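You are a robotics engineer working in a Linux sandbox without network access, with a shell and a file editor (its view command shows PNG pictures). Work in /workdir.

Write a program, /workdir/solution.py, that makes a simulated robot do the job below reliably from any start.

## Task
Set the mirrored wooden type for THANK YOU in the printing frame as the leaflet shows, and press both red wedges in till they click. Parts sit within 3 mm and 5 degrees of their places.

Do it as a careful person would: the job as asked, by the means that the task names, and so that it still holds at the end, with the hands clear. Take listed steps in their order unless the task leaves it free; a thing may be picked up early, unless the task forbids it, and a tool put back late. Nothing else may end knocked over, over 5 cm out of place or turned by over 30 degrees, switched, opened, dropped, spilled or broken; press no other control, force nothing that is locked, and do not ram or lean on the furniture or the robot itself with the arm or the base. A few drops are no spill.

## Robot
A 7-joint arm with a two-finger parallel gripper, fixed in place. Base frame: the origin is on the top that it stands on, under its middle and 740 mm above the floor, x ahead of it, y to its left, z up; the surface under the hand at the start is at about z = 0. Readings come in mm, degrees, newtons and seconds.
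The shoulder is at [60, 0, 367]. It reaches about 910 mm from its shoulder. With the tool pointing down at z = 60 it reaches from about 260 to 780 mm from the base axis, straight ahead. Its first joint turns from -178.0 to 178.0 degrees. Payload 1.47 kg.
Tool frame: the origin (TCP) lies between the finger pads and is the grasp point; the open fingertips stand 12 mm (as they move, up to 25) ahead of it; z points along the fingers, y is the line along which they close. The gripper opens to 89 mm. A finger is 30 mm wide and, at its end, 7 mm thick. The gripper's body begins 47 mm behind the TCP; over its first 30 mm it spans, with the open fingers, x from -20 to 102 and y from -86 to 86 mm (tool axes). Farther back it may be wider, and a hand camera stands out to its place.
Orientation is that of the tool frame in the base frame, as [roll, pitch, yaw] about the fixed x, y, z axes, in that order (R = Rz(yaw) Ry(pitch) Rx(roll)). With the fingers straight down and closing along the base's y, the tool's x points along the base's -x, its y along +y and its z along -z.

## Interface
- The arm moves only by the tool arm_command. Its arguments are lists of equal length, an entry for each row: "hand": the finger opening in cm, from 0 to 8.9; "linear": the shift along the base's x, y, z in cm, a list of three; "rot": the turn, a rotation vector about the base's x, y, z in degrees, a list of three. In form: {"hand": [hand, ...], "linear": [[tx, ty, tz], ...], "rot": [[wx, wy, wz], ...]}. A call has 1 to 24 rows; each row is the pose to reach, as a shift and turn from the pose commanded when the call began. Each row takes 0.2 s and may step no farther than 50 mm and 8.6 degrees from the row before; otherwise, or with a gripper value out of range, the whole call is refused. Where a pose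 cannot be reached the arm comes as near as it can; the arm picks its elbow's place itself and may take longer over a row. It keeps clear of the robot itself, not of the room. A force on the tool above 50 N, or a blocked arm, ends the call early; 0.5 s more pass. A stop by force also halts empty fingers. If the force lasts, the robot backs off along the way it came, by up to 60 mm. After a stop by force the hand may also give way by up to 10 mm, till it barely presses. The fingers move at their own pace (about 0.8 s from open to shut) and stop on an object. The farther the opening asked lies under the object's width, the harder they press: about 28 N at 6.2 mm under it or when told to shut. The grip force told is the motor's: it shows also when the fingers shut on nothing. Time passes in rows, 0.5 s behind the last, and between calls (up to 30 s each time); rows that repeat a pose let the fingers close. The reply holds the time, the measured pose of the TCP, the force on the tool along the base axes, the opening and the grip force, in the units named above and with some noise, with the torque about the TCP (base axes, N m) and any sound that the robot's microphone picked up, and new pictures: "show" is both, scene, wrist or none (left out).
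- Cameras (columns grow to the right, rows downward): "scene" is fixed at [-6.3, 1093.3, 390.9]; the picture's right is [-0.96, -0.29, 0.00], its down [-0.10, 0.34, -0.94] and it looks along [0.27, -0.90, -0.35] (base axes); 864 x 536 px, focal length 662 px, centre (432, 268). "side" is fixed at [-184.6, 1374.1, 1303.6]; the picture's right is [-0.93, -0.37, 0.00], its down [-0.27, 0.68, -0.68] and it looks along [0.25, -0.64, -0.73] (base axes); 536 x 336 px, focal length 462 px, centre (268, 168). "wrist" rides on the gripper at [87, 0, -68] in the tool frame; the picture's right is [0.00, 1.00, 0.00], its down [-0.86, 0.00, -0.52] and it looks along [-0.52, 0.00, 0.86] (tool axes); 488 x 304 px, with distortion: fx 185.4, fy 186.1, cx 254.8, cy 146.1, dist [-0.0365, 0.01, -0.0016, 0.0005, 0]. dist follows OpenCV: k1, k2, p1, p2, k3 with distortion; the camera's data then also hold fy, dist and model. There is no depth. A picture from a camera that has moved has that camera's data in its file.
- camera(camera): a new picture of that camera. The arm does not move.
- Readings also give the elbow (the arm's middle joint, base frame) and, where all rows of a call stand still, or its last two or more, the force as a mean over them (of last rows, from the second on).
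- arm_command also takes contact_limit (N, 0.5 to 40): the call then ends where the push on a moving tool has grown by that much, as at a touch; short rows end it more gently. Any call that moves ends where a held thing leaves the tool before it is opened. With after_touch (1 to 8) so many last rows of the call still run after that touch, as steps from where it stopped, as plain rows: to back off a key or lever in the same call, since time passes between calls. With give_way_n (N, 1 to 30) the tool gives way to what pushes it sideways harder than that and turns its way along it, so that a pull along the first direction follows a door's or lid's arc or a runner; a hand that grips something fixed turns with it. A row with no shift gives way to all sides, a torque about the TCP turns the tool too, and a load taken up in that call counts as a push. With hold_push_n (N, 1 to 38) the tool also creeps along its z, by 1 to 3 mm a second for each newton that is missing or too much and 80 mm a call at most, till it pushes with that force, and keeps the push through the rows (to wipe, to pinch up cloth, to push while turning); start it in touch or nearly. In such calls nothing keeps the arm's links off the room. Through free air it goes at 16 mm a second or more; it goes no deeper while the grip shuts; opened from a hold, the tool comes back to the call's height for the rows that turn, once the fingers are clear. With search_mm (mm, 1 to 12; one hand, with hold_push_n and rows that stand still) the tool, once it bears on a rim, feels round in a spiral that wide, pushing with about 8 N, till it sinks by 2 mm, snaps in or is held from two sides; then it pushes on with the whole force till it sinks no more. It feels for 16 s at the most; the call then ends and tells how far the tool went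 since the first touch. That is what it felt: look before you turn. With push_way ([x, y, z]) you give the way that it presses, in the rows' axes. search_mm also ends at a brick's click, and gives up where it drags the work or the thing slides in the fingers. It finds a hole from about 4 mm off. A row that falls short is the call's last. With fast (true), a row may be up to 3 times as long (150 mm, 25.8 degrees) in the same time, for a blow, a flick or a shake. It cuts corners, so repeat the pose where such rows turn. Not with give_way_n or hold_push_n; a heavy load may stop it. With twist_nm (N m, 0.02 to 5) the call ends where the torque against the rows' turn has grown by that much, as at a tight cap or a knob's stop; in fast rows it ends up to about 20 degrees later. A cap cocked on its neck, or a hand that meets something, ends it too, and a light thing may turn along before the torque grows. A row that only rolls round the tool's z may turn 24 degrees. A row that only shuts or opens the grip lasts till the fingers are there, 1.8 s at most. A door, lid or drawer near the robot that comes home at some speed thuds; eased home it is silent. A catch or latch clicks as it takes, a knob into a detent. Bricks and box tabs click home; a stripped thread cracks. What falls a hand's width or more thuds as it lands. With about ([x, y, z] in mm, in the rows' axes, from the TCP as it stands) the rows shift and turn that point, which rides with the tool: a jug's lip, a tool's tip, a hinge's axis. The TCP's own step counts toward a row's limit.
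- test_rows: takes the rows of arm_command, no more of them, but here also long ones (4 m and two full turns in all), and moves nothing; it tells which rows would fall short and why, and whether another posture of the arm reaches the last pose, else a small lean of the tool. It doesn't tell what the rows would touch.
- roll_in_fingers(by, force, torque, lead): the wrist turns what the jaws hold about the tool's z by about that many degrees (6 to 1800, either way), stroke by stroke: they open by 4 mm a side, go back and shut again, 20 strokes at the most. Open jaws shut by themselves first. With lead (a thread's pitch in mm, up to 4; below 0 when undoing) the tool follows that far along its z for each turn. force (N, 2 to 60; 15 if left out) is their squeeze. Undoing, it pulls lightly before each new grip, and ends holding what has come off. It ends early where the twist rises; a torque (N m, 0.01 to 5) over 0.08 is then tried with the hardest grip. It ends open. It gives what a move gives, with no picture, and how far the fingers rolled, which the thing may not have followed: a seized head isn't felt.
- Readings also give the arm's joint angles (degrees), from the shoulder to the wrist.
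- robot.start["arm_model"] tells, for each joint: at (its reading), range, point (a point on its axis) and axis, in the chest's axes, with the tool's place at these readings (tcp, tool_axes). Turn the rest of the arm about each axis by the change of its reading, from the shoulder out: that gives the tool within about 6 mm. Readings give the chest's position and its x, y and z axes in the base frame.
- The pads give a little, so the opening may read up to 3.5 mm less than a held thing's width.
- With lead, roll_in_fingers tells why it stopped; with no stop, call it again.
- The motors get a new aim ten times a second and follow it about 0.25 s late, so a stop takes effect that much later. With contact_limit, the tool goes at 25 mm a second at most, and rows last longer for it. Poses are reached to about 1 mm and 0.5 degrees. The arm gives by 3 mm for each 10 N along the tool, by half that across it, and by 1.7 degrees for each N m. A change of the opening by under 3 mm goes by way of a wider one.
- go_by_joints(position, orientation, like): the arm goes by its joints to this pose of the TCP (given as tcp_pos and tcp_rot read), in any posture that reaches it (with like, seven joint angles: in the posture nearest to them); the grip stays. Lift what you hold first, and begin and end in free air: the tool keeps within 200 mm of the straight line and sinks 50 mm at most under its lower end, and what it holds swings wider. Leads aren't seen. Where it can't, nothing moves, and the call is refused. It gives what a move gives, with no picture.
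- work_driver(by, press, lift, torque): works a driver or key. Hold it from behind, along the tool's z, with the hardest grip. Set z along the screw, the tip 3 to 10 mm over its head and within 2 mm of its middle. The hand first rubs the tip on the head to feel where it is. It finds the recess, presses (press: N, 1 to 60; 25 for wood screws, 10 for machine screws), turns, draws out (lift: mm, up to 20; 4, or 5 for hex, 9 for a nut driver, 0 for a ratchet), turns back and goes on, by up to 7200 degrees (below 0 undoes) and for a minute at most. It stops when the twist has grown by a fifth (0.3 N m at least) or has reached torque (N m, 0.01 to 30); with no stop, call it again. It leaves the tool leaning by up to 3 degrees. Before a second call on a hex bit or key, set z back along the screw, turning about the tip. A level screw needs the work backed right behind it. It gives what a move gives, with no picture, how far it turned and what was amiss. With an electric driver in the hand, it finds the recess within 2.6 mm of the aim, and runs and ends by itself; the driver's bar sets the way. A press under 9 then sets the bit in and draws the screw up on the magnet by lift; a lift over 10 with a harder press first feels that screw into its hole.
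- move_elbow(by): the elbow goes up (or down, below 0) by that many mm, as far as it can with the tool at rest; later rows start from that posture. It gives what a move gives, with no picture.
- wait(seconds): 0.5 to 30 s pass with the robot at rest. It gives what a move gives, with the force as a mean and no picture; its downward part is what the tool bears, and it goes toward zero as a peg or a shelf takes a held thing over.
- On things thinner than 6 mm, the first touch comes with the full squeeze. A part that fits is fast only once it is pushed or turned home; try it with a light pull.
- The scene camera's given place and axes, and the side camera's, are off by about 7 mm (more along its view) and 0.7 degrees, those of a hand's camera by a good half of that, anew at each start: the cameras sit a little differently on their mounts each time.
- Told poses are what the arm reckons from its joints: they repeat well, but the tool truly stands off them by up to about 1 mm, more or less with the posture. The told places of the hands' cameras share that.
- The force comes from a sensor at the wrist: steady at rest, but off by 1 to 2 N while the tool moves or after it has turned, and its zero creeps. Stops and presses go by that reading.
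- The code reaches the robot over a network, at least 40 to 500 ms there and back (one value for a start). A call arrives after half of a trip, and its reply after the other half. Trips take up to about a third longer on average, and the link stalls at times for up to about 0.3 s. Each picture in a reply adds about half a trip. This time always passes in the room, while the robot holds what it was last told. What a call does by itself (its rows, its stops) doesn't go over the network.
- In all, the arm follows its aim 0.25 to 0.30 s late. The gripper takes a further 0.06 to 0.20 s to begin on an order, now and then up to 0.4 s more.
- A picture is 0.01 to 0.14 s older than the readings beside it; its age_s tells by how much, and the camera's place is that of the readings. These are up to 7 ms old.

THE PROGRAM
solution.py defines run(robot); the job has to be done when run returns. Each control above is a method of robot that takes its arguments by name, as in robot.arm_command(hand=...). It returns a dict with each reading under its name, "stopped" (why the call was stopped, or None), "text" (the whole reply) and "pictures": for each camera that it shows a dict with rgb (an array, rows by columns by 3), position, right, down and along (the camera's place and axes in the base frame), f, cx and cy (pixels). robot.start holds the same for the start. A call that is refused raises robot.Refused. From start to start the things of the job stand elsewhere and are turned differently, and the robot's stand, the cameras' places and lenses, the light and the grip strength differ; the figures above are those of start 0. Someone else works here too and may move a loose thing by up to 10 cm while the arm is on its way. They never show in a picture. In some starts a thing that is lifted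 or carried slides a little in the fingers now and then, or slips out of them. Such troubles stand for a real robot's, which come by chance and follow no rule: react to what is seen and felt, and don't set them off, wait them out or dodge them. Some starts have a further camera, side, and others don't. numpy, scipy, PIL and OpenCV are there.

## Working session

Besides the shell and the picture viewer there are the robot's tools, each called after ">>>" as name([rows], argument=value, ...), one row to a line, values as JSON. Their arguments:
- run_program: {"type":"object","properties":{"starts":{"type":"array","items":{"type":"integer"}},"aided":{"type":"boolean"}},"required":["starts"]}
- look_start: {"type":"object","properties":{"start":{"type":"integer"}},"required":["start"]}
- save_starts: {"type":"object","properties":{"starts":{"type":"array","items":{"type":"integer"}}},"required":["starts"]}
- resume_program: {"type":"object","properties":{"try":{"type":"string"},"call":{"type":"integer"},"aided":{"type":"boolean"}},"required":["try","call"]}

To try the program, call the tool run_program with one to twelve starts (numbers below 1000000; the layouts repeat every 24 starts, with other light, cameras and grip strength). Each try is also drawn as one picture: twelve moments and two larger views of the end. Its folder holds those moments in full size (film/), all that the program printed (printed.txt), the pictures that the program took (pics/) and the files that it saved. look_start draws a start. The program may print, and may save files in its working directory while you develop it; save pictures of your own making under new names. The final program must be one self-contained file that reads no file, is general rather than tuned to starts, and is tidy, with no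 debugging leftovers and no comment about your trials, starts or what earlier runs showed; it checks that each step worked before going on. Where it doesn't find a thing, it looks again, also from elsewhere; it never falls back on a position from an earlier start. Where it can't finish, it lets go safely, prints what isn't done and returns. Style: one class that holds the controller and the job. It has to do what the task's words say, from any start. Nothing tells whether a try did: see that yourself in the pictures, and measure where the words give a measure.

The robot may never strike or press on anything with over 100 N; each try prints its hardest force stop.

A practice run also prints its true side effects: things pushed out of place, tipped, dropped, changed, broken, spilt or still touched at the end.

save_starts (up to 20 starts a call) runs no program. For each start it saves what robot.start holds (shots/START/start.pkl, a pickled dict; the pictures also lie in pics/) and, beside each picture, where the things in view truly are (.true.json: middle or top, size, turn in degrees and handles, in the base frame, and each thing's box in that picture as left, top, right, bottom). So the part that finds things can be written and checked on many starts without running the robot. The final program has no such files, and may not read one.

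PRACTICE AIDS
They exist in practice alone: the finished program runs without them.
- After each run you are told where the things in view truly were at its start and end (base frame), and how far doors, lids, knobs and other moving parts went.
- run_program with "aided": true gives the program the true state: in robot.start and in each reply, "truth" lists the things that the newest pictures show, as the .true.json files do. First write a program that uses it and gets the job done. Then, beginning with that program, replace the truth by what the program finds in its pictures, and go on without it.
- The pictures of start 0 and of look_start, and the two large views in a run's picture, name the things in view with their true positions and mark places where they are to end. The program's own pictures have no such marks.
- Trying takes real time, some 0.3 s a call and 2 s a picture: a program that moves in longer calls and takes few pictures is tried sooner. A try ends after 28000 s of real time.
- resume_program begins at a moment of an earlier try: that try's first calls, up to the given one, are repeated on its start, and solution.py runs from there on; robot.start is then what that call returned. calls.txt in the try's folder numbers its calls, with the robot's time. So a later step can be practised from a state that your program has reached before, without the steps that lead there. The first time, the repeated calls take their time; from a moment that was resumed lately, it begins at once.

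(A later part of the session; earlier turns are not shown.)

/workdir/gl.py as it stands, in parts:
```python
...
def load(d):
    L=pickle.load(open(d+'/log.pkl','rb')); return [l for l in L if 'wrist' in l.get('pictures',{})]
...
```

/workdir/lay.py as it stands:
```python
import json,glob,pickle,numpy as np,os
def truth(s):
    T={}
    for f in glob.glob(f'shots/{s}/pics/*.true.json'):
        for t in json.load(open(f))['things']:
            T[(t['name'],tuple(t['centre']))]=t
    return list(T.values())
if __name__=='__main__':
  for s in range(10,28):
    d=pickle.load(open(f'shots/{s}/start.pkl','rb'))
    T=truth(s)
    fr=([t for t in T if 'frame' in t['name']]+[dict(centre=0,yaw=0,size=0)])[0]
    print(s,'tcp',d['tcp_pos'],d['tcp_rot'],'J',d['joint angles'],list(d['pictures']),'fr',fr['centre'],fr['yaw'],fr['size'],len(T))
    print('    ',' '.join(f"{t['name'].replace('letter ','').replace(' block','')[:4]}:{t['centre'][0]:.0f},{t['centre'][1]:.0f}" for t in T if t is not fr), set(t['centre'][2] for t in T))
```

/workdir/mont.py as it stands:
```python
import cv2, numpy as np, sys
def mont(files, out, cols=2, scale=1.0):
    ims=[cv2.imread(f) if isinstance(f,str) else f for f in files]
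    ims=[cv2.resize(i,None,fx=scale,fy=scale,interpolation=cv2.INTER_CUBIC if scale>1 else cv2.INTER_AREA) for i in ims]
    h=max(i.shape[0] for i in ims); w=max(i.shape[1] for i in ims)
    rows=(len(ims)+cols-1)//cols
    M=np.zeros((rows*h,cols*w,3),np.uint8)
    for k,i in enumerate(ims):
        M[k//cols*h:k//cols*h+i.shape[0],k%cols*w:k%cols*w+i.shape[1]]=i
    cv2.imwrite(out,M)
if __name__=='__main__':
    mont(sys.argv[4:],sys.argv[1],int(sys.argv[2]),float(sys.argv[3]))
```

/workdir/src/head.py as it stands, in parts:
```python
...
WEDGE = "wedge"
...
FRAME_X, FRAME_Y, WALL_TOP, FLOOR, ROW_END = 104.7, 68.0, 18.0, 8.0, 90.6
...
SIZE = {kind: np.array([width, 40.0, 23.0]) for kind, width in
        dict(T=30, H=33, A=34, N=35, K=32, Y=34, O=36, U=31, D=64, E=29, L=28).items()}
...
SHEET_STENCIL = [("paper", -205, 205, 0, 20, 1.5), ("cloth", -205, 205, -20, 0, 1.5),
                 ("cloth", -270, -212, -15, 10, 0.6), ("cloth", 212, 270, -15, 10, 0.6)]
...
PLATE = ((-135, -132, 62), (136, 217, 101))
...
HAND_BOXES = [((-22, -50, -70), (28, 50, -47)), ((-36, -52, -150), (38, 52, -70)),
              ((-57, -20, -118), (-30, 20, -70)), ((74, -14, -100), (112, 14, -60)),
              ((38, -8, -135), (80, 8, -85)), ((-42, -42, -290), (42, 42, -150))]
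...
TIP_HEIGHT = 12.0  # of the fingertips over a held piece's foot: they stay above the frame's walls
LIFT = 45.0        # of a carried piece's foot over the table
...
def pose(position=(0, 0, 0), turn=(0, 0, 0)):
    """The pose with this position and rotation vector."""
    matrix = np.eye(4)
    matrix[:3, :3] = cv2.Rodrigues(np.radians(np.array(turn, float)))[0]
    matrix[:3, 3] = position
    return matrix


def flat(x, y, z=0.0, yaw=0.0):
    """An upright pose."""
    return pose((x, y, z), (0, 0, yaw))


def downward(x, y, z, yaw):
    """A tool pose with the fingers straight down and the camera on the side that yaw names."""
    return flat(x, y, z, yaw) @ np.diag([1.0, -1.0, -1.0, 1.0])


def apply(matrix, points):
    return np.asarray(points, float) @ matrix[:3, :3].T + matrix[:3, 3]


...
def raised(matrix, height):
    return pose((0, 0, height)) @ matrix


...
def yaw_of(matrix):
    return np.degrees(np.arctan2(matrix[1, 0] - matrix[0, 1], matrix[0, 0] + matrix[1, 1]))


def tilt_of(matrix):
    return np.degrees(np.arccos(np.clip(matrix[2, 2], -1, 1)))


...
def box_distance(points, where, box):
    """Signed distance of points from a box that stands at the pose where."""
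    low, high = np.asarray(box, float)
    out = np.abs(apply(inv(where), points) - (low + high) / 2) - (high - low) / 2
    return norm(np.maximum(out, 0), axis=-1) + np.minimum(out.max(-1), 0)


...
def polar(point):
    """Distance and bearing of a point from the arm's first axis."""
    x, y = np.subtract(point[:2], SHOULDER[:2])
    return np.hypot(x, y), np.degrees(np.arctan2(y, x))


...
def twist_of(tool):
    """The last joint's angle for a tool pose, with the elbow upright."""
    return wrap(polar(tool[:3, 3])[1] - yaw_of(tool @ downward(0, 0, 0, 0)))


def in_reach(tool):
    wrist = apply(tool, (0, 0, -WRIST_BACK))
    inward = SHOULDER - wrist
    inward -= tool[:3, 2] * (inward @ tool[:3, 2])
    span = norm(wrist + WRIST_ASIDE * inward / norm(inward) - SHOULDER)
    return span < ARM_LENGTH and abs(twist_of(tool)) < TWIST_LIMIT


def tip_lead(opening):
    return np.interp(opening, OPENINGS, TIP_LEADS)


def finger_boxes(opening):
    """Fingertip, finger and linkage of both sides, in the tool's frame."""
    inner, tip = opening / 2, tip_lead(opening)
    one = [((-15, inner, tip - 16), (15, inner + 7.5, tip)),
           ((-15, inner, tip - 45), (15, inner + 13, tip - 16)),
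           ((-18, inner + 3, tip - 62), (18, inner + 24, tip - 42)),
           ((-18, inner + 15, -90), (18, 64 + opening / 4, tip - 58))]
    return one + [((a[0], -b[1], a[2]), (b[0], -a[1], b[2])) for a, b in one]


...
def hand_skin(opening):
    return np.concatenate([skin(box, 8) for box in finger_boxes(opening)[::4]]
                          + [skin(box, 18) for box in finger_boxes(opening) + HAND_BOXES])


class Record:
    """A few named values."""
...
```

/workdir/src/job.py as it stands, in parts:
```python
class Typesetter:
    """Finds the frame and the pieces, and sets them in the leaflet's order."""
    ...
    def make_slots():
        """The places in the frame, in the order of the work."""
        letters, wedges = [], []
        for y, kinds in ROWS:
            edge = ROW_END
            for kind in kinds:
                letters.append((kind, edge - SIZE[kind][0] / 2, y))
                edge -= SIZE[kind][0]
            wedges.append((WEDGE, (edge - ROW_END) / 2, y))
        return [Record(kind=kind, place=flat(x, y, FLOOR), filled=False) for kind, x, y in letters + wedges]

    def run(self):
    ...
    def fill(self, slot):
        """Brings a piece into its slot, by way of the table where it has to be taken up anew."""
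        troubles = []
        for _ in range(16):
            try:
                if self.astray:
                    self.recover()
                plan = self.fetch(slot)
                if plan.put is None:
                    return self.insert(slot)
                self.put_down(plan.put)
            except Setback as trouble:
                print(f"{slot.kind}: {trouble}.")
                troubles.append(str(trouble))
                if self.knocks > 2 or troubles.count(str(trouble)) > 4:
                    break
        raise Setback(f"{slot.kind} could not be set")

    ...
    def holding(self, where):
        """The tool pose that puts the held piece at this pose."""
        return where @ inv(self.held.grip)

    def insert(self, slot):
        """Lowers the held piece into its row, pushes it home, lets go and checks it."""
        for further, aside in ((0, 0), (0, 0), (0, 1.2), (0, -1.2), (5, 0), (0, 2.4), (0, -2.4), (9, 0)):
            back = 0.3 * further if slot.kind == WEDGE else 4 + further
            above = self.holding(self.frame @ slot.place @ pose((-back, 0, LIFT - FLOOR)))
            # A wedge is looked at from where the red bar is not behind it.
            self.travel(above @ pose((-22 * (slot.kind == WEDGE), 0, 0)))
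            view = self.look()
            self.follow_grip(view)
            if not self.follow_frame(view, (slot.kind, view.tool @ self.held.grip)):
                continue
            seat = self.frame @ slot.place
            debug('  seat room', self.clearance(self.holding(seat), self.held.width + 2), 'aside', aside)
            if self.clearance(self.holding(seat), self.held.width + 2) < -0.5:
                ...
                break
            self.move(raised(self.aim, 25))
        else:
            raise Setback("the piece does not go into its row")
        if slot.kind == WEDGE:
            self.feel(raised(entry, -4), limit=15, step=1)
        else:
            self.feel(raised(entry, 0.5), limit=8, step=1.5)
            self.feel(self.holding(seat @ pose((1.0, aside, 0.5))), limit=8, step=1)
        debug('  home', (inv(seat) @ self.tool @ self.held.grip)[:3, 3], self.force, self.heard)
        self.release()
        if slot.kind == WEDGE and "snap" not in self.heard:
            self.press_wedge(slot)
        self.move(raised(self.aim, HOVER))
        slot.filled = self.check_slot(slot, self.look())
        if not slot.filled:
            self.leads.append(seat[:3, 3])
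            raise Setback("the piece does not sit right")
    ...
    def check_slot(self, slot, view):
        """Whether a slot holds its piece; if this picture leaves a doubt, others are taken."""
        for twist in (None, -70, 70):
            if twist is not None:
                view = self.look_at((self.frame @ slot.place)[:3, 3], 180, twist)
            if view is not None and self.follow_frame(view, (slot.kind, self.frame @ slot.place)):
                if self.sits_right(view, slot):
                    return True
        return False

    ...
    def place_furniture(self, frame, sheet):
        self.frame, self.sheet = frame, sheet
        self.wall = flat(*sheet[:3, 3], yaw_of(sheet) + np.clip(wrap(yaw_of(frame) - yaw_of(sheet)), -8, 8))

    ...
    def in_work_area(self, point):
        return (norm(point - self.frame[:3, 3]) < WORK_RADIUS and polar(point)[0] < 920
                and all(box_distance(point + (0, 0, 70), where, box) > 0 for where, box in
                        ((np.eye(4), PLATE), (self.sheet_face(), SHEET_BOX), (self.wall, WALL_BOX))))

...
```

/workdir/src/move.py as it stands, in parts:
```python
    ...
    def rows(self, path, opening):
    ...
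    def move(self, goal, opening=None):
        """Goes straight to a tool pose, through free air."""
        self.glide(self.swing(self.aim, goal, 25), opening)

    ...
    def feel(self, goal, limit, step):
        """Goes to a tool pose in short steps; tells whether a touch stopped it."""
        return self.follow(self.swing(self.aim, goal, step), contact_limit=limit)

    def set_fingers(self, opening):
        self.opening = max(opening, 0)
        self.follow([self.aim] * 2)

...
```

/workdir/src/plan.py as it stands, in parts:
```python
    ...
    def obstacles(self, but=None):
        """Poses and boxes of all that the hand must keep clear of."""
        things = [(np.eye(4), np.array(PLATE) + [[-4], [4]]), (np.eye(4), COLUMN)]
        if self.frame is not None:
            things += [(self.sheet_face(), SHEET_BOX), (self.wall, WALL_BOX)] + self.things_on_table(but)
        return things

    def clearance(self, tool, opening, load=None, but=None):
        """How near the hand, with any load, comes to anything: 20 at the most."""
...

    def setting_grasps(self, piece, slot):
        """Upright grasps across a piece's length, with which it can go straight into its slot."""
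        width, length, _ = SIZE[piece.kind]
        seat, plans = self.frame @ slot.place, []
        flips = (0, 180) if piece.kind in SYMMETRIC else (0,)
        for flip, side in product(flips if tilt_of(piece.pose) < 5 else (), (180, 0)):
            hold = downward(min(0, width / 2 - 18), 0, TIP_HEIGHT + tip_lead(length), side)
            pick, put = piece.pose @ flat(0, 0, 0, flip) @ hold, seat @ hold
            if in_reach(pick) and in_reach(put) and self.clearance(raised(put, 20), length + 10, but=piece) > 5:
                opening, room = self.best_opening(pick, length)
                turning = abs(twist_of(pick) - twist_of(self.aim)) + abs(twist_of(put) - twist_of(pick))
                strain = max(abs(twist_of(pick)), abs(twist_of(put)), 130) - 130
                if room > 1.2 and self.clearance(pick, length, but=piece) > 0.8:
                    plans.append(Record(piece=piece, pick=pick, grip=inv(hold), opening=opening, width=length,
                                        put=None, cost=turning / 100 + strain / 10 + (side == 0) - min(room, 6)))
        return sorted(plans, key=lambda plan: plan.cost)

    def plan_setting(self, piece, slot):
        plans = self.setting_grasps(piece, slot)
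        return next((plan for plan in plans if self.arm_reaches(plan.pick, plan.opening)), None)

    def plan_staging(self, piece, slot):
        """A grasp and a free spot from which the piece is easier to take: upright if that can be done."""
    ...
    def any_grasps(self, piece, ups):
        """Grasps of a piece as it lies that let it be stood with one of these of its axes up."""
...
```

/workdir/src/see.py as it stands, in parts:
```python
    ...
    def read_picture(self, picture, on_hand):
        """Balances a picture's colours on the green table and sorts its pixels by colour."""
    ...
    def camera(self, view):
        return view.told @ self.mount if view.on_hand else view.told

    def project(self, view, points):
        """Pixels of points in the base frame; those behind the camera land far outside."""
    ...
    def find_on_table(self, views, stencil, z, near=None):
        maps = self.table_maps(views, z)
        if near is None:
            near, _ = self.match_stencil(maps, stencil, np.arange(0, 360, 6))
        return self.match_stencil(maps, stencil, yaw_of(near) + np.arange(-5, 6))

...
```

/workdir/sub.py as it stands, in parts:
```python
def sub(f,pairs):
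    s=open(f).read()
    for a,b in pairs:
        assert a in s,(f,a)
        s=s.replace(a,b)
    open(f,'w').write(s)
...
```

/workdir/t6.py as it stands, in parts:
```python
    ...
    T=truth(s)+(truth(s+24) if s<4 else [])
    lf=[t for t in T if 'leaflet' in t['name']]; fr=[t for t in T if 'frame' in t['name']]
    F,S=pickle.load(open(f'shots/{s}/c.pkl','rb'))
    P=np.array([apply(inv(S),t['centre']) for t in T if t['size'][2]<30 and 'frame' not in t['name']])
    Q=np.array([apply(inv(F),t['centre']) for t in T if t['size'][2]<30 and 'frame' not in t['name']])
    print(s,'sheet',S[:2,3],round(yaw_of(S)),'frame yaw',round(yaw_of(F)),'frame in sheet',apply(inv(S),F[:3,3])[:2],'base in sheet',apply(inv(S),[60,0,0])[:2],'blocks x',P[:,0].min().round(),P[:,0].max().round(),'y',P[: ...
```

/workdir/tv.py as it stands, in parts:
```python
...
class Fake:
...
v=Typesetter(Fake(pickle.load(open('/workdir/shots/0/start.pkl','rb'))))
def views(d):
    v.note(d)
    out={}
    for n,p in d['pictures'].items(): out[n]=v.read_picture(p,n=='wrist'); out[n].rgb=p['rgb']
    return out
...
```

```bash
cd /workdir && cat > tplan.py <<'E'
from tv import *
import sys
Fake.test_rows=lambda s,**k: dict(text='every row is in reach')
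def kind_of(n):
    if 'wedge' in n: return WEDGE
    if 'diamond' in n: return 'D'
    if n.startswith('letter'): return n.split()[1].upper()
def setup(s):
    d=pickle.load(open(f'/workdir/shots/{s}/start.pkl','rb'))
    T=truth(s); ws=list(views(d).values()); v.mount=np.eye(4)
    fr=[t for t in T if 'frame' in t['name']]
    v.frame=v.sheet=v.wall=None
    sheet,sc=v.find_on_table(ws,SHEET_STENCIL,0)
    if not fr: return None
    fr=fr[0]; frame=flat(*fr['centre'][:2],0,fr['yaw'])
    v.place_furniture(frame,sheet)
    v.loose=[Record(kind=kind_of(t['name']),pose=flat(*t['centre'][:2],0,t['yaw']),match=1,range=100,examined=False) for t in T if kind_of(t['name'])]
    v.slots=v.make_slots(); v.held=None
    v.aim=v.tool=downward(*frame[:2,3],200,polar(frame[:3,3])[1])
    v.is_bare=lambda point: v.in_work_area(point) and not any(box_distance(point + (0, 0, 10), where, box) < 55 for where, box in v.obstacles())
    return sc
if __name__=='__main__':
  for s in map(int,sys.argv[1:]):
    sc=setup(s)
    if sc is None: print(s,'no frame'); continue
    out=[]
    for slot in v.slots:
        c=[p for p in v.loose if p.kind==slot.kind]
        if not c: out.append(slot.kind+'?'); slot.filled=True; continue
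        p=c[0]; t=time.process_time()
        plan=v.plan_setting(p,slot)
        if plan is None:
            plan=v.plan_staging(p,slot)
            if plan is None: out.append(f'{slot.kind}:NONE{p.pose[:2,3]}')
            else:
                stood=plan.put@plan.grip
                out.append(f'{slot.kind}:stage z{plan.pick[:3,2]} tw{twist_of(plan.pick):.0f} w{plan.width} {p.pose[:2,3]}->{stood[:2,3].round()} tilt{tilt_of(stood):.0f} ({time.process_time()-t:.1f}s)')
        else: out.append(f'{slot.kind[0]}')
        v.loose.remove(p); slot.filled=True
    print(s,f'{sc:.2f}',' '.join(out),flush=True)
E
(OMP_NUM_THREADS=1 python3 tplan.py 0 1 2 3 4 5 6 7 8 9 10 11 > /tmp/a.txt 2>&1 &  OMP_NUM_THREADS=1 python3 tplan.py 12 13 14 15 16 17 18 19 20 21 22 23 > /tmp/b.txt 2>&1; wait); cat /tmp/a.txt /tmp/b.txt
```

```text
0 0.69 T H A N K Y:stage z[-0.09  0.   -1.  ] tw-18 w40.0 [169. -45.]->[342. 171.] tilt0 (0.2s) O U D w w
1 0.76 T H A N K Y:stage z[ 0.19  0.18 -0.97] tw-12 w34.0 [719. 398.]->[611. 375.] tilt0 (0.1s) O U D:stage z[ 0.01  0.09 -1.  ] tw-55 w64.0 [703. 314.]->[598. 316.] tilt0 (0.1s) w w
2 0.76 T:stage z[ 0.11  0.33 -0.94] tw13 w40.0 [136. 787.]->[ 71. 624.] tilt0 (0.1s) H A N K Y:stage z[ 0.  0. -1.] tw-85 w34.0 [221. 106.]->[335. 183.] tilt0 (0.1s) O U D w w
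3 0.75 T H A N K:stage z[ 0.  0. -1.] tw-76 w32.0 [ 75. 602.]->[-18. 577.] tilt0 (0.1s) Y O:stage z[ 0.    0.26 -0.97] tw-17 w40.0 [289. 722.]->[238. 642.] tilt0 (0.1s) U D:stage z[ 0.05 -0.17 -0.98] tw-32 w40.0 [134. 251.]->[220. 427.] tilt0 (0.1s) w w
4 0.72 T H A N K Y:stage z[ 0.  0. -1.] tw-96 w34.0 [413.  18.]->[508.  85.] tilt0 (0.1s) O:stage z[ 0.42 -0.01 -0.91] tw-157 w36.0 [795. 290.]->[681. 239.] tilt5 (0.2s) U D w w
5 0.84 T H A N K Y O U D w w
6 0.88 T H A N K Y O U:stage z[ 0.  0. -1.] tw-162 w31.0 [457. 480.]->[422. 559.] tilt0 (0.1s) D w w
7 0.67 T H:stage z[-0.33 -0.27 -0.91] tw-4 w40.0 [178.  82.]->[406. 228.] tilt5 (0.3s) A N K:NONE[523. 617.] Y:NONE[265.  44.] O:NONE[299. 438.] U:stage z[ 0.  0. -1.] tw-11 w31.0 [129. 297.]->[ 43. 330.] tilt0 (0.1s) D w w
8 0.87 T H A N K Y O:stage z[-0.05  0.17 -0.98] tw-31 w40.0 [230. 726.]->[231. 556.] tilt0 (0.1s) U D w w
9 0.65 T:stage z[-0.    0.09 -1.  ] tw-4 w30.0 [ 92. 722.]->[225. 602.] tilt0 (0.1s) H A:stage z[ 0.12  0.32 -0.94] tw11 w34.0 [181. 770.]->[225. 602.] tilt0 (0.1s) N K:stage z[ 0.  0. -1.] tw-92 w32.0 [222. 508.]->[225. 602.] tilt0 (0.1s) Y:stage z[ 0.  0. -1.] tw124 w34.0 [319. 298.]->[248. 369.] tilt0 (0.1s) O U:stage z[ 0.  0. -1.] tw152 w31.0 [274. 676.]->[225. 602.] tilt0 (0.1s) D w w
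10 no frame
11 0.62 T H A N K Y O:stage z[ 0.16  0.06 -0.98] tw1 w40.0 [756. 283.]->[666. 151.] tilt0 (0.1s) U D w w
12 0.75 T H A N K:stage z[ 0.41 -0.58 -0.71] tw40 w40.0 [ 847. -222.]->[ 702. -177.] tilt0 (0.1s) Y O U D w w
13 0.55 T H A N K Y:stage z[ 0.  0. -1.] tw-55 w34.0 [207. 275.]->[279. 301.] tilt0 (0.1s) O U D w w
14 0.71 T H A N:stage z[-0.37 -0.2  -0.91] tw-161 w35.0 [169. 126.]->[ 32. 329.] tilt0 (0.4s) K:stage z[ 0.07  0.05 -1.  ] tw-0 w32.0 [631. 459.]->[538. 464.] tilt0 (0.1s) Y O U:stage z[ 0.05  0.07 -1.  ] tw4 w31.0 [406. 640.]->[390. 530.] tilt0 (0.1s) D w w
15 0.62 T H A N K:stage z[ 0.  0. -1.] tw-102 w32.0 [642. 384.]->[563. 436.] tilt0 (0.1s) Y O U D wedge:stage z[-0.31 -0.14 -0.94] tw3 w39.0 [169.  58.]->[229. 283.] tilt0 (0.1s) w
16 0.72 T H:stage z[ 0.  0. -1.] tw58 w33.0 [189. 238.]->[349. 160.] tilt0 (0.1s) A N K Y O:stage z[ 0.39  0.31 -0.87] tw39 w36.0 [238. 777.]->[217. 647.] tilt0 (0.1s) U:stage z[ 0.02  0.09 -1.  ] tw-9 w40.0 [303. 678.]->[217. 647.] tilt0 (0.1s) D:stage z[ 0.  0. -1.] tw-90 w64.0 [349. 265.]->[445. 245.] tilt0 (0.1s) w wedge:stage z[ 0.  0. -1.] tw-1 w39.0 [208. 344.]->[287. 346.] tilt0 (0.1s)
17 0.73 T:stage z[ 0.  0. -1.] tw-137 w30.0 [519.  62.]->[582. 137.] tilt0 (0.2s) H A N K Y O U D:stage z[ 0.09  0.02 -1.  ] tw148 w40.0 [ 434. -142.]->[386. -48.] tilt0 (0.2s) w w
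18 0.59 T:stage z[-0.04  0.08 -1.  ] tw-49 w30.0 [347. 665.]->[404. 521.] tilt0 (0.1s) H A N K Y:NONE[224. 108.] O:NONE[380. 594.] U D wedge:stage z[ 0.  0. -1.] tw159 w39.0 [442. 385.]->[377. 328.] tilt0 (0.4s) w
19 0.78 T H A N:stage z[ 0.  0. -1.] tw23 w35.0 [216.  58.]->[382.  73.] tilt0 (0.1s) K Y:NONE[263. 435.] O:NONE[283. 714.] U D w w
20 0.85 T H:stage z[ 0.71 -0.05 -0.71] tw30 w40.0 [807. 361.]->[707. 156.] tilt0 (0.1s) A N K Y O U D:stage z[ 0.08  0.15 -0.98] tw-43 w64.0 [754. 242.]->[707. 156.] tilt0 (0.1s) wedge:stage z[ 0.03  0.17 -0.98] tw128 w39.0 [703. 338.]->[683. 237.] tilt0 (0.1s) w
21 0.74 T H A N:stage z[ 0.  0. -1.] tw-40 w35.0 [196. -64.]->[390.  17.] tilt0 (0.1s) K Y O:stage z[ 0.08  0.04 -1.  ] tw127 w36.0 [ 706. -314.]->[ 615. -369.] tilt0 (0.1s) U D w w
22 0.72 T:stage z[ 0.  0. -1.] tw-98 w30.0 [175. 363.]->[ 99. 328.] tilt0 (0.1s) H A N K Y O U D w wedge:stage z[ 0.11 -0.14 -0.98] tw-105 w39.0 [725. 279.]->[695. 200.] tilt0 (0.1s)
23 0.78 T H A N K Y O U D w w
```

```bash
cd /workdir && cat > t1.py <<'E'
from tplan import *
for s in range(24):
    if setup(s) is None: continue
    v.loose=[]
    out=[]
    for slot in v.slots:
        w,l,_=SIZE[slot.kind]; seat=v.frame@slot.place
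        r=[]
        for side in (180,0):
            hold = downward(min(0, w / 2 - 18), 0, TIP_HEIGHT + tip_lead(l), side); put=seat@hold
            r.append((in_reach(put),v.clearance(raised(put,20),l+10),v.clearance(put,l+10),v.clearance(put,l+2),twist_of(put)))
        if not (r[0][0] and r[0][1]>8): out.append(f'{slot.kind}{seat[:2,3].round()} '+' | '.join(f'{int(a)} {b:.0f} {c:.1f} {d:.1f} tw{e:.0f}' for a,b,c,d,e in r))
    print(s,v.frame[:2,3],yaw_of(v.frame).round(),'\n    '+'\n    '.join(out))
E
OMP_NUM_THREADS=1 python3 t1.py
```

```text
0 [195. 330.] -90.0 
    
1 [420. 245.] 0.0 
    
2 [145. 380.] -90.0 
    
3 [ 95. 430.] -90.0 
    
4 [442. 237.] -135.0 
    
5 [371.  25.] -135.0 
    
6 [245. 330.] -90.0 
    
7 [245. 280.] -90.0 
    Y[212. 206.] 1 -5 -5.0 -3.0 tw-36 | 1 -5 -5.0 -3.0 tw144
    O[212. 241.] 1 2 2.4 2.2 tw-32 | 1 2 2.4 2.2 tw148
8 [ 95. 430.] -90.0 
    
9 [ 95. 530.] -90.0 
    
11 [442.  95.] -135.0 
    
12 [ 430. -245.] -180.0 
    
13 [371. 166.] -135.0 
    
14 [230. 378.] -135.0 
    
15 [371. 237.] -135.0 
    
16 [145. 480.] -90.0 
    
17 [371. 166.] -135.0 
    
18 [245. 280.] -90.0 
    Y[212. 206.] 1 -5 -5.0 -3.0 tw-36 | 1 -5 -5.0 -3.0 tw144
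    O[212. 241.] 1 2 2.4 2.2 tw-32 | 1 2 2.4 2.2 tw148
19 [245. 280.] -90.0 
    Y[212. 206.] 1 -5 -5.0 -3.0 tw-36 | 1 -5 -5.0 -3.0 tw144
    O[212. 241.] 1 2 2.4 2.2 tw-32 | 1 2 2.4 2.2 tw148
20 [520. 245.] 0.0 
    
21 [ 280. -245.] -180.0 
    
22 [520. 145.] 0.0 
    Y[594. 112.] 0 20 3.4 2.2 tw-168 | 1 20 3.4 2.2 tw12
    O[559. 112.] 0 20 3.4 2.2 tw-167 | 1 20 3.4 2.2 tw13
    U[525. 112.] 0 20 3.4 2.2 tw-166 | 1 20 3.4 2.2 tw14
    D[478. 112.] 0 20 3.4 2.2 tw-165 | 1 20 3.4 2.2 tw15
23 [371.  25.] -135.0 
    
```

View /workdir/runs/010_start7/film.png

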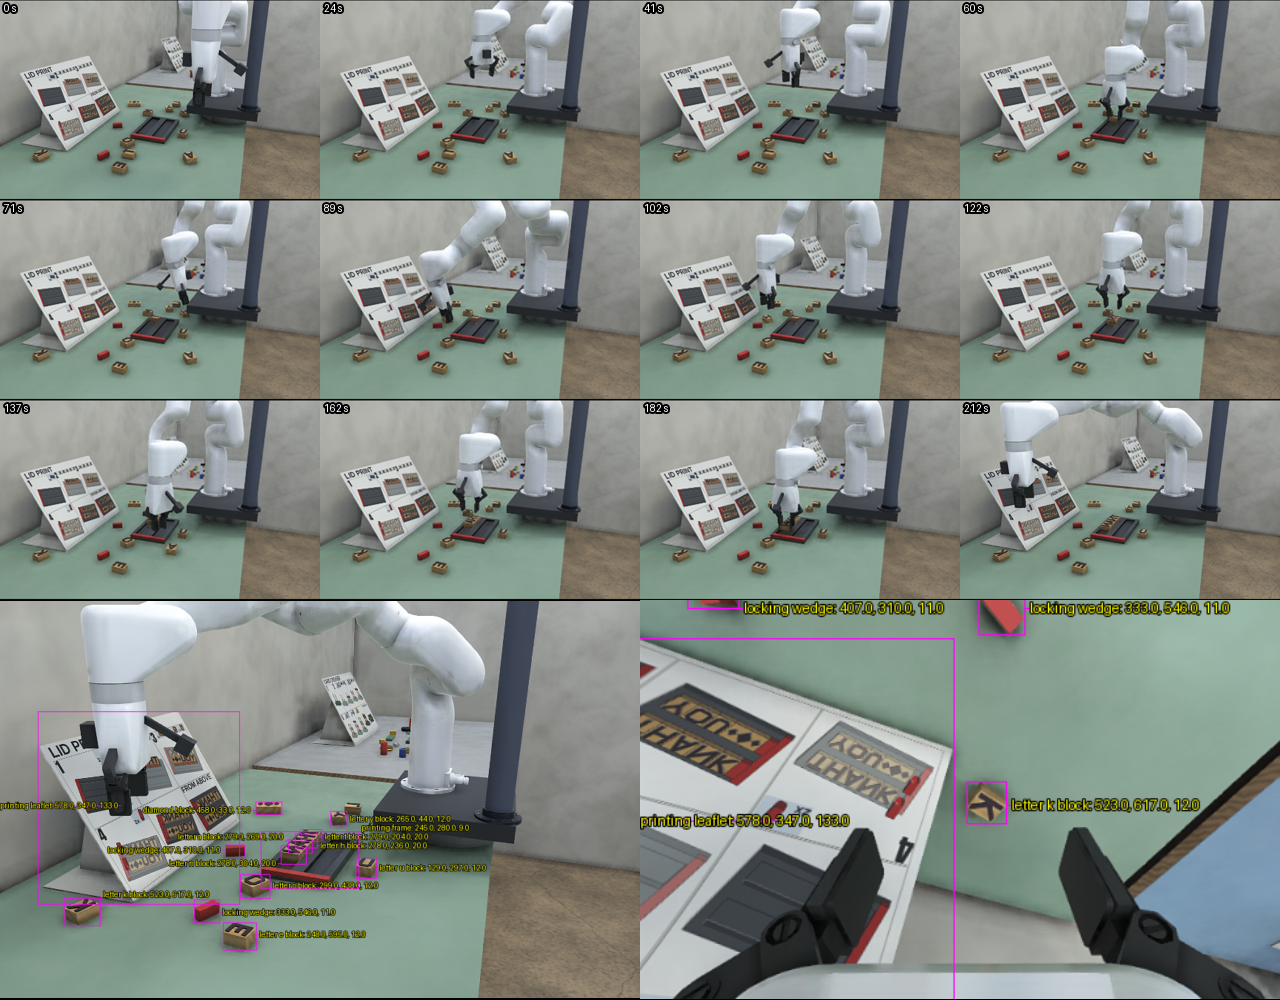

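```bash
cd /workdir && cat > probe.py <<'E'


np.set_printoptions(suppress=True, precision=1, linewidth=250)
def debug(*a): pass
def run(robot):
    job = Typesetter(robot)
    job.move(raised(job.aim, 50))
    job.move(downward(300, 250, 200, 90), 50)
    print(job.joints)
    job.move(downward(260, 206, 120, 90), 50)
    for y in (206, 150, 241):
      for op in (40, 44, 50, 66, 88):
        res = []
        for x in range(240, 180, -3):
            path = [downward(x, y, 120, 90), downward(x, y, 44, 90)]
            t = robot.test_rows(**job.rows(path, op))["text"]
            if 'every row' not in t:
                print(y, op, x, t[:300].replace('\n', '; '))
                break
        else: print(y, op, 'all ok')
    import pickle
    out = []
    for op in (88, 66, 50, 40):
        job.move(downward(200, 600, 100, 105), op)
        job.set_fingers(op); job.set_fingers(op)
        r = robot.camera(camera='scene')
        out.append((job.tool, job.width, r['pictures']['scene']))
    pickle.dump(out, open('hand.pkl', 'wb'))
E
cat src/head.py src/job.py src/plan.py src/move.py src/see.py probe.py > solution.py; cat runs/010_start7/pics/000_scene.json
```

```text
{"position": [-88.7, 1197.7, 445.4], "right": [-0.9419, -0.336, 0.0], "down": [-0.1033, 0.2896, -0.9516], "along": [0.3197, -0.8962, -0.3075], "f": 709.8, "cx": 432.0, "cy": 268.0, "age_s": 0.076}
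```

```bash
cd /workdir && sed -i 's/downward(200, 600, 100, 105)/downward(90, 700, 150, 110)/' probe.py && cat src/head.py src/job.py src/plan.py src/move.py src/see.py probe.py > solution.py
```

```text
(no output)
```

>>> run_program(starts=[7])

```text
start 7: the program ran to its end; ended at 66 s after 230 calls; force stops 0; side effects: none; picture: runs/011_start7/film.png
truly, at the start (base frame, mm): letter t block middle [258.0, 511.0, 12.0], turned -87.0 degrees; letter h block middle [178.0, 82.0, 12.0], turned -141.0 degrees; letter a block middle [63.0, 466.0, 12.0], turned 35.0 degrees; letter n block middle [342.0, 132.0, 12.0], turned -89.0 degrees; letter k block middle [523.0, 617.0, 12.0], turned 167.0 degrees; letter y block middle [265.0, 44.0, 12.0], turned 25.0 degrees; letter o block middle [299.0, 438.0, 12.0], turned 157.0 degrees; letter u block middle [129.0, 297.0, 12.0], turned 178.0 degrees; diamond block middle [458.0, 33.0, 12.0], turned 22.0 degrees; locking wedge middle [407.0, 310.0, 11.0], turned 118.0 degrees; locking wedge middle [333.0, 546.0, 11.0], turned -22.0 degrees; letter e block middle [248.0, 595.0, 12.0], turned -94.0 degrees; printing frame middle [245.0, 280.0, 9.0], turned -90.0 degrees
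truly, at the end (base frame, mm): letter t block middle [258.0, 511.0, 12.0], turned -87.0 degrees; letter h block middle [178.0, 82.0, 12.0], turned -141.0 degrees; letter a block middle [63.0, 466.0, 12.0], turned 35.0 degrees; letter n block middle [342.0, 132.0, 12.0], turned -89.0 degrees; letter k block middle [523.0, 617.0, 12.0], turned 167.0 degrees; letter y block middle [265.0, 44.0, 12.0], turned 25.0 degrees; letter o block middle [299.0, 438.0, 12.0], turned 157.0 degrees; letter u block middle [129.0, 297.0, 12.0], turned 178.0 degrees; diamond block middle [458.0, 33.0, 12.0], turned 22.0 degrees; locking wedge middle [407.0, 310.0, 11.0], turned 118.0 degrees; locking wedge middle [333.0, 546.0, 11.0], turned -22.0 degrees; letter e block middle [248.0, 595.0, 12.0], turned -94.0 degrees
2, -40.0]
206 40 210 would fall short: row 2 (row 2: the arm would meet the robot's body; short by 12.0 mm and 0.0 degrees; no clear posture reaches the last pose from here; it does with the tool turned by [0.0, 15.0, 0.0] degrees about the base axes)
206 44 210 would fall short: row 2 (row 2: the arm would meet the robot's body; short by 12.0 mm and 0.0 degrees; no clear posture reaches the last pose from here; it does with the tool turned by [0.0, 15.0, 0.0] degrees about the base axes)
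206 50 210 would fall short: row 2 (row 2: the arm would meet the robot's body; short by 12.0 mm and 0.0 degrees; no clear posture reaches the last pose from here; it does with the tool turned by [0.0, 15.0, 0.0] degrees about the base axes)
206 66 210 would fall short: row 2 (row 2: the arm would meet the robot's body; short by 12.0 mm and 0.0 degrees; no clear posture reaches the last pose from here; it does with the tool turned by [0.0, 15.0, 0.0] degrees about the base axes)
206 88 210 would fall short: row 2 (row 2: the arm would meet the robot's body; short by 12.0 mm and 0.0 degrees; no clear posture reaches the last pose from here; it does with the tool turned by [0.0, 15.0, 0.0] degrees about the base axes)
150 40 210 would fall short: row 2 (row 2: the arm would meet the robot's body; short by 12.0 mm and 0.0 degrees; no clear posture reaches the last pose from here; it does with the tool turned by [0.0, 15.0, 0.0] degrees about the base axes)
150 44 210 would fall short: row 2 (row 2: the arm would meet the robot's body; short by 12.0 mm and 0.0 degrees; no clear posture reaches the last pose from here; it does with the tool turned by [0.0, 15.0, 0.0] degrees about the base axes)
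150 50 210 would fall short: row 2 (row 2: the arm would meet the robot's body; short by 12.0 mm and 0.0 degrees; no clear posture reaches the last pose from here; it does with the tool turned by [0.0, 15.0, 0.0] degrees about the base axes)
150 66 210 would fall short: row 2 (row 2: the arm would meet the robot's body; short by 12.0 mm and 0.0 degrees; no clear posture reaches the last pose from here; it does with the tool turned by [0.0, 15.0, 0.0] degrees about the base axes)
150 88 210 would fall short: row 2 (row 2: the arm would meet the robot's body; short by 12.0 mm and 0.0 degrees; no clear posture reaches the last pose from here; it does with the tool turned by [0.0, 15.0, 0.0] degrees about the base axes)
241 40 all ok
241 44 all ok
241 50 all ok
241 66 all ok
241 88 all ok
```

```bash
cd /workdir && head -3 runs/011_start7/printed.txt | cut -c1-300; cat > t2.py <<'E'
from tv import *
out=pickle.load(open('runs/011_start7/hand.pkl','rb'))
ims=[]
for tool,width,p in out:
    v.tool,v.width=tool,width
    w=v.read_picture(p,False)
    c=v.project(w,tool[:3,3]); x0,y0=int(c[0])-130,int(c[1])-190
    k=3
    im=cv2.resize(p['rgb'][y0:y0+240,x0:x0+260,::-1],None,fx=k,fy=k,interpolation=cv2.INTER_CUBIC)
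    im=(255*(im/255.)**0.6).astype(np.uint8)
    for lo,hi in finger_boxes(width)+HAND_BOXES[:2]:
        P=v.project(w,apply(tool,[(0,lo[1],lo[2]),(0,hi[1],lo[2]),(0,hi[1],hi[2]),(0,lo[1],hi[2])]))
        cv2.polylines(im,[np.int32((P-(x0,y0))*k)],True,(0,255,255),1)
    cv2.putText(im,str(width),(10,30),0,1,(0,0,255),2)
    ims.append(im)
mont(ims,'v/a.png',2,1.0)
E
python3 t2.py
```

```text
[61.5, -11.6, -15.7, 152.1, -5.1, 39.2, -40.0]
206 40 210 would fall short: row 2 (row 2: the arm would meet the robot's body; short by 12.0 mm and 0.0 degrees; no clear posture reaches the last pose from here; it does with the tool turned by [0.0, 15.0, 0.0] degrees about the base axes)
206 44 210 would fall short: row 2 (row 2: the arm would meet the robot's body; short by 12.0 mm and 0.0 degrees; no clear posture reaches the last pose from here; it does with the tool turned by [0.0, 15.0, 0.0] degrees about the base axes)
```

View /workdir/v/a.png

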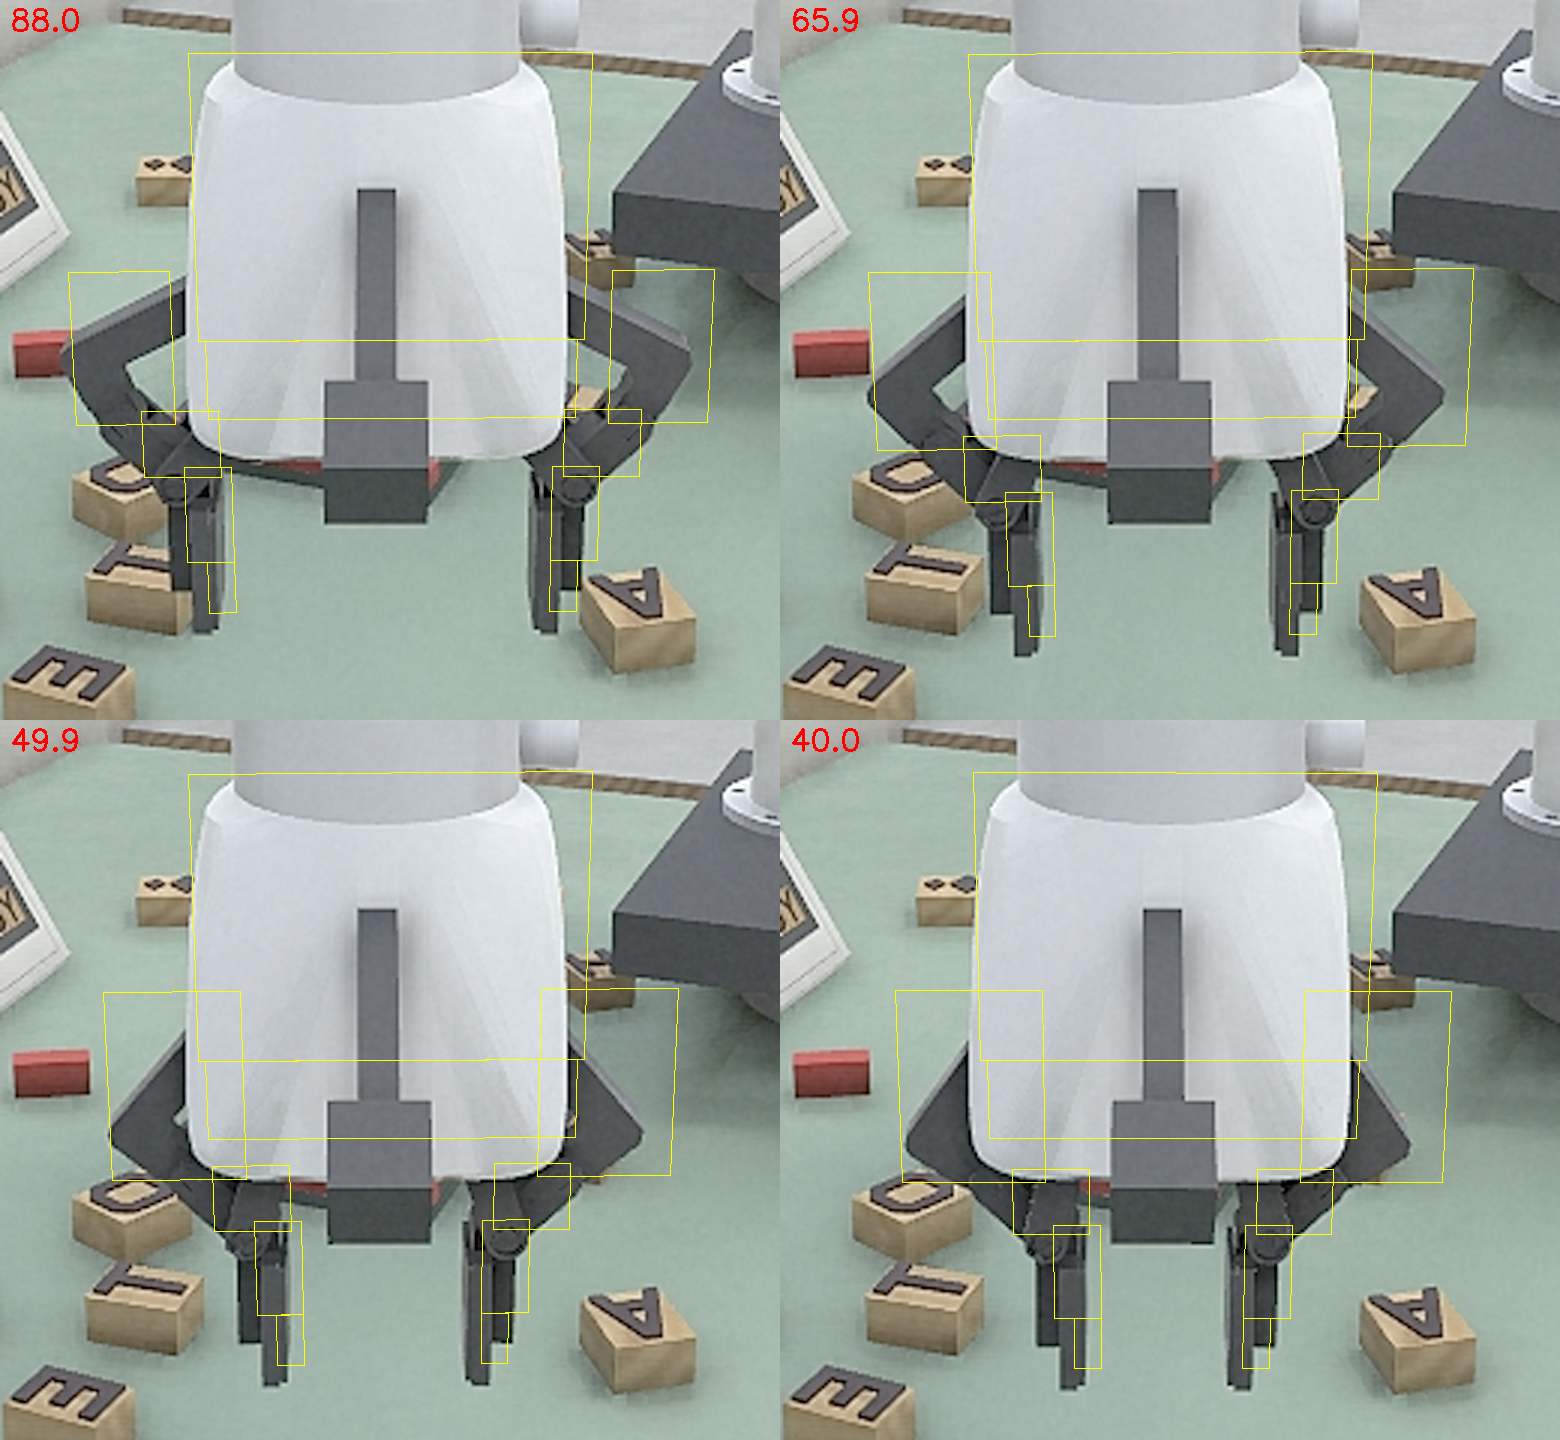

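```bash
cd /workdir
cat > e1.py <<'E'
from sub import *
sub('src/head.py',[("""           ((-18, inner + 3, tip - 62), (18, inner + 24, tip - 42)),
           ((-18, inner + 15, -90), (18, 64 + opening / 4, tip - 58))]""",
"""           ((-18, inner + 3, tip - 62), (18, inner + 24, tip - 42)),
           ((-18, inner + 15, -90), (18, 55 + 0.35 * opening, tip - 58))]""")])
sub('src/job.py',[
("""        return [Record(kind=kind, place=flat(x, y, FLOOR), filled=False) for kind, x, y in letters + wedges]
""","""        return [Record(kind=kind, x=x, y=y, short=0, filled=False) for kind, x, y in letters + wedges]

    def seat(self, slot):
        \"\"\"Where a slot's piece is to stand for now: short of its place, if the next one is to push it home.\"\"\"
        return self.frame @ flat(slot.x - slot.short, slot.y, FLOOR)
"""),
("""        troubles = []
        for _ in range(16):""","""        troubles, slot.short = [], self.shortfall(slot)
        for _ in range(16):"""),
("""        for further, aside in ((0, 0), (0, 0), (0, 1.2), (0, -1.2), (5, 0), (0, 2.4), (0, -2.4), (9, 0)):
            back = 0.3 * further if slot.kind == WEDGE else 4 + further
            above = self.holding(self.frame @ slot.place @ pose((-back, 0, LIFT - FLOOR)))
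""","""        row = [other for other in self.slots if other.y == slot.y]
        gap = max(other.short for other in row) - slot.short
        for further, aside in ((0, 0), (0, 0), (0, 1.2), (0, -1.2), (5, 0), (0, 2.4), (0, -2.4), (9, 0)):
            back = 0.3 * further if slot.kind == WEDGE else gap + 4 + further
            above = self.holding(self.seat(slot) @ pose((-back, 0, LIFT - FLOOR)))
"""),
("""            self.feel(self.holding(seat @ pose((1.0, aside, 0.5))), limit=8, step=1)
""","""            self.feel(self.holding(seat @ pose((1.0, aside, 0.5))), limit=8, step=1 + gap / 20)
        for other in row:
            other.short = min(other.short, slot.short)
"""),
("(self.frame @ slot.place)[:3, 3]","self.seat(slot)[:3, 3]"),
("self.frame @ slot.place","self.seat(slot)"),
])
sub('src/plan.py',[
("""        width, length, _ = SIZE[piece.kind]
        seat, plans = self.frame @ slot.place, []
""","""        length, plans = SIZE[piece.kind][1], []
"""),
("""            hold = downward(min(0, width / 2 - 18), 0, TIP_HEIGHT + tip_lead(length), side)
            pick, put = piece.pose @ flat(0, 0, 0, flip) @ hold, seat @ hold
            if in_reach(pick) and in_reach(put) and self.clearance(raised(put, 20), length + 10, but=piece) > 5:
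""","""            hold = setting_hold(piece.kind, side)
            pick, put = piece.pose @ flat(0, 0, 0, flip) @ hold, self.seat(slot) @ hold
            if in_reach(pick) and in_reach(put) and self.clearance(raised(put, 20), length, but=piece) > 3:
"""),
("""    def setting_grasps(self, piece, slot):""","""    def shortfall(self, slot):
        \"\"\"How far before its place a piece has to be let go, for the hand to keep off the robot's stand.\"\"\"
        behind = [other.kind for other in self.slots if other.y == slot.y and other.x < slot.x]
        for short in range(0, int(sum(SIZE[kind][0] for kind in behind[1:])) - 5, 5):
            tools = [self.frame @ flat(slot.x - short, slot.y, FLOOR) @ setting_hold(slot.kind, side)
                     for side in (180, 0)]
            if any(box_distance(apply(tool, hand_skin(50)), np.eye(4), PLATE).min() > 7 for tool in tools):
                return short
        return 0

    def setting_grasps(self, piece, slot):"""),
])
sub('src/head.py',[("""def finger_boxes(opening):""","""def setting_hold(kind, side):
    \"\"\"The tool's pose on a piece that is being set: across its length, and clear of the piece before it.\"\"\"
    width, length, _ = SIZE[kind]
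    return downward(min(0, width / 2 - 18), 0, TIP_HEIGHT + tip_lead(length), side)


def finger_boxes(opening):""")])
sub('tplan.py',[("        p=c[0]; t=time.process_time()\n","        p=c[0]; t=time.process_time(); slot.short=v.shortfall(slot)\n        if slot.short: out.append(f'short{slot.short}')\n"),
("        v.loose.remove(p); slot.filled=True\n","        v.loose.remove(p); slot.filled=True\n        for o in v.slots:\n            if o.y==slot.y: o.short=min(o.short,slot.short)\n"),
("    v.place_furniture(frame,sheet)\n","""    lf=[t for t in T if 'leaflet' in t['name']]
    if lf: sheet=flat(*lf[0]['centre'][:2],0,lf[0]['yaw'])@pose((0,-96.5,0))
    v.place_furniture(frame,sheet)
""")])
E
python3 e1.py; grep -n "slot.place" src/*.py; ./build.sh; OMP_NUM_THREADS=1 python3 tplan.py 7 18 19 0 2
cat > t3.py <<'E'
from tplan import *
setup(7)
print(v.sheet[:2,3],yaw_of(v.sheet))
st=pickle.load(open('runs/010_start7/state.pkl','rb')); print(st['sheet'][:2,3],yaw_of(st['sheet']))
for sheet in (st['sheet'],flat(481.5,347,0,-90)):
  v.place_furniture(v.frame,sheet)
  p=[p for p in v.loose if p.kind=='K'][0]
  print([ (pl.pick[:3,2],pl.width) for pl in islice(v.any_grasps(p,(np.eye(3)[2],)),5)])
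E
python3 t3.py; grep -i -o "leaflet middle[^;]*" -r runs/*/printed.txt | head -2; python3 - <<'E'
import json,glob
for f in glob.glob('/workdir/shots/7/pics/*.true.json'):
    print(f,[t['name'] for t in json.load(open(f))['things']])
E
```

```text
1546 solution.py
7 0.67 T H:stage z[-0.33 -0.27 -0.91] tw-4 w40.0 [178.  82.]->[406. 228.] tilt5 (0.3s) A N K:NONE[523. 617.] short35 Y O U D w w
18 0.59 T:stage z[-0.04  0.08 -1.  ] tw-49 w30.0 [347. 665.]->[404. 521.] tilt0 (0.1s) H A N K short35 Y O U D w w
19 0.78 T H A N K short35 Y O:stage z[ 0.09  0.15 -0.98] tw-164 w36.0 [283. 714.]->[172. 614.] tilt0 (0.2s) U D w w
0 0.69 T H A N K Y:stage z[-0.09  0.   -1.  ] tw-18 w40.0 [169. -45.]->[342. 171.] tilt0 (0.2s) O U D w w
2 0.76 T:stage z[ 0.11  0.33 -0.94] tw13 w40.0 [136. 787.]->[ 71. 624.] tilt0 (0.2s) H A N K Y:stage z[ 0.  0. -1.] tw-85 w34.0 [221. 106.]->[335. 183.] tilt0 (0.2s) O U D w w
[472. 340.] -88.00000000000001
[484. 340.] -88.00000000000001
[]
[]
/workdir/shots/7/pics/000_wrist.true.json ['letter t block', 'letter h block', 'letter a block', 'letter n block', 'letter k block', 'letter y block', 'letter o block', 'letter u block', 'diamond block', 'locking wedge', 'locking wedge', 'letter e block', 'printing frame']
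/workdir/shots/7/pics/000_side.true.json ['letter t block', 'letter h block', 'letter a block', 'letter n block', 'letter k block', 'letter y block', 'letter o block', 'letter u block', 'diamond block', 'locking wedge', 'locking wedge', 'letter e block', 'printing frame']
/workdir/shots/7/pics/000_scene.true.json ['letter t block', 'letter h block', 'letter a block', 'letter n block', 'letter k block', 'letter y block', 'letter o block', 'letter u block', 'diamond block', 'locking wedge', 'locking wedge', 'letter e block', 'printing frame']
```

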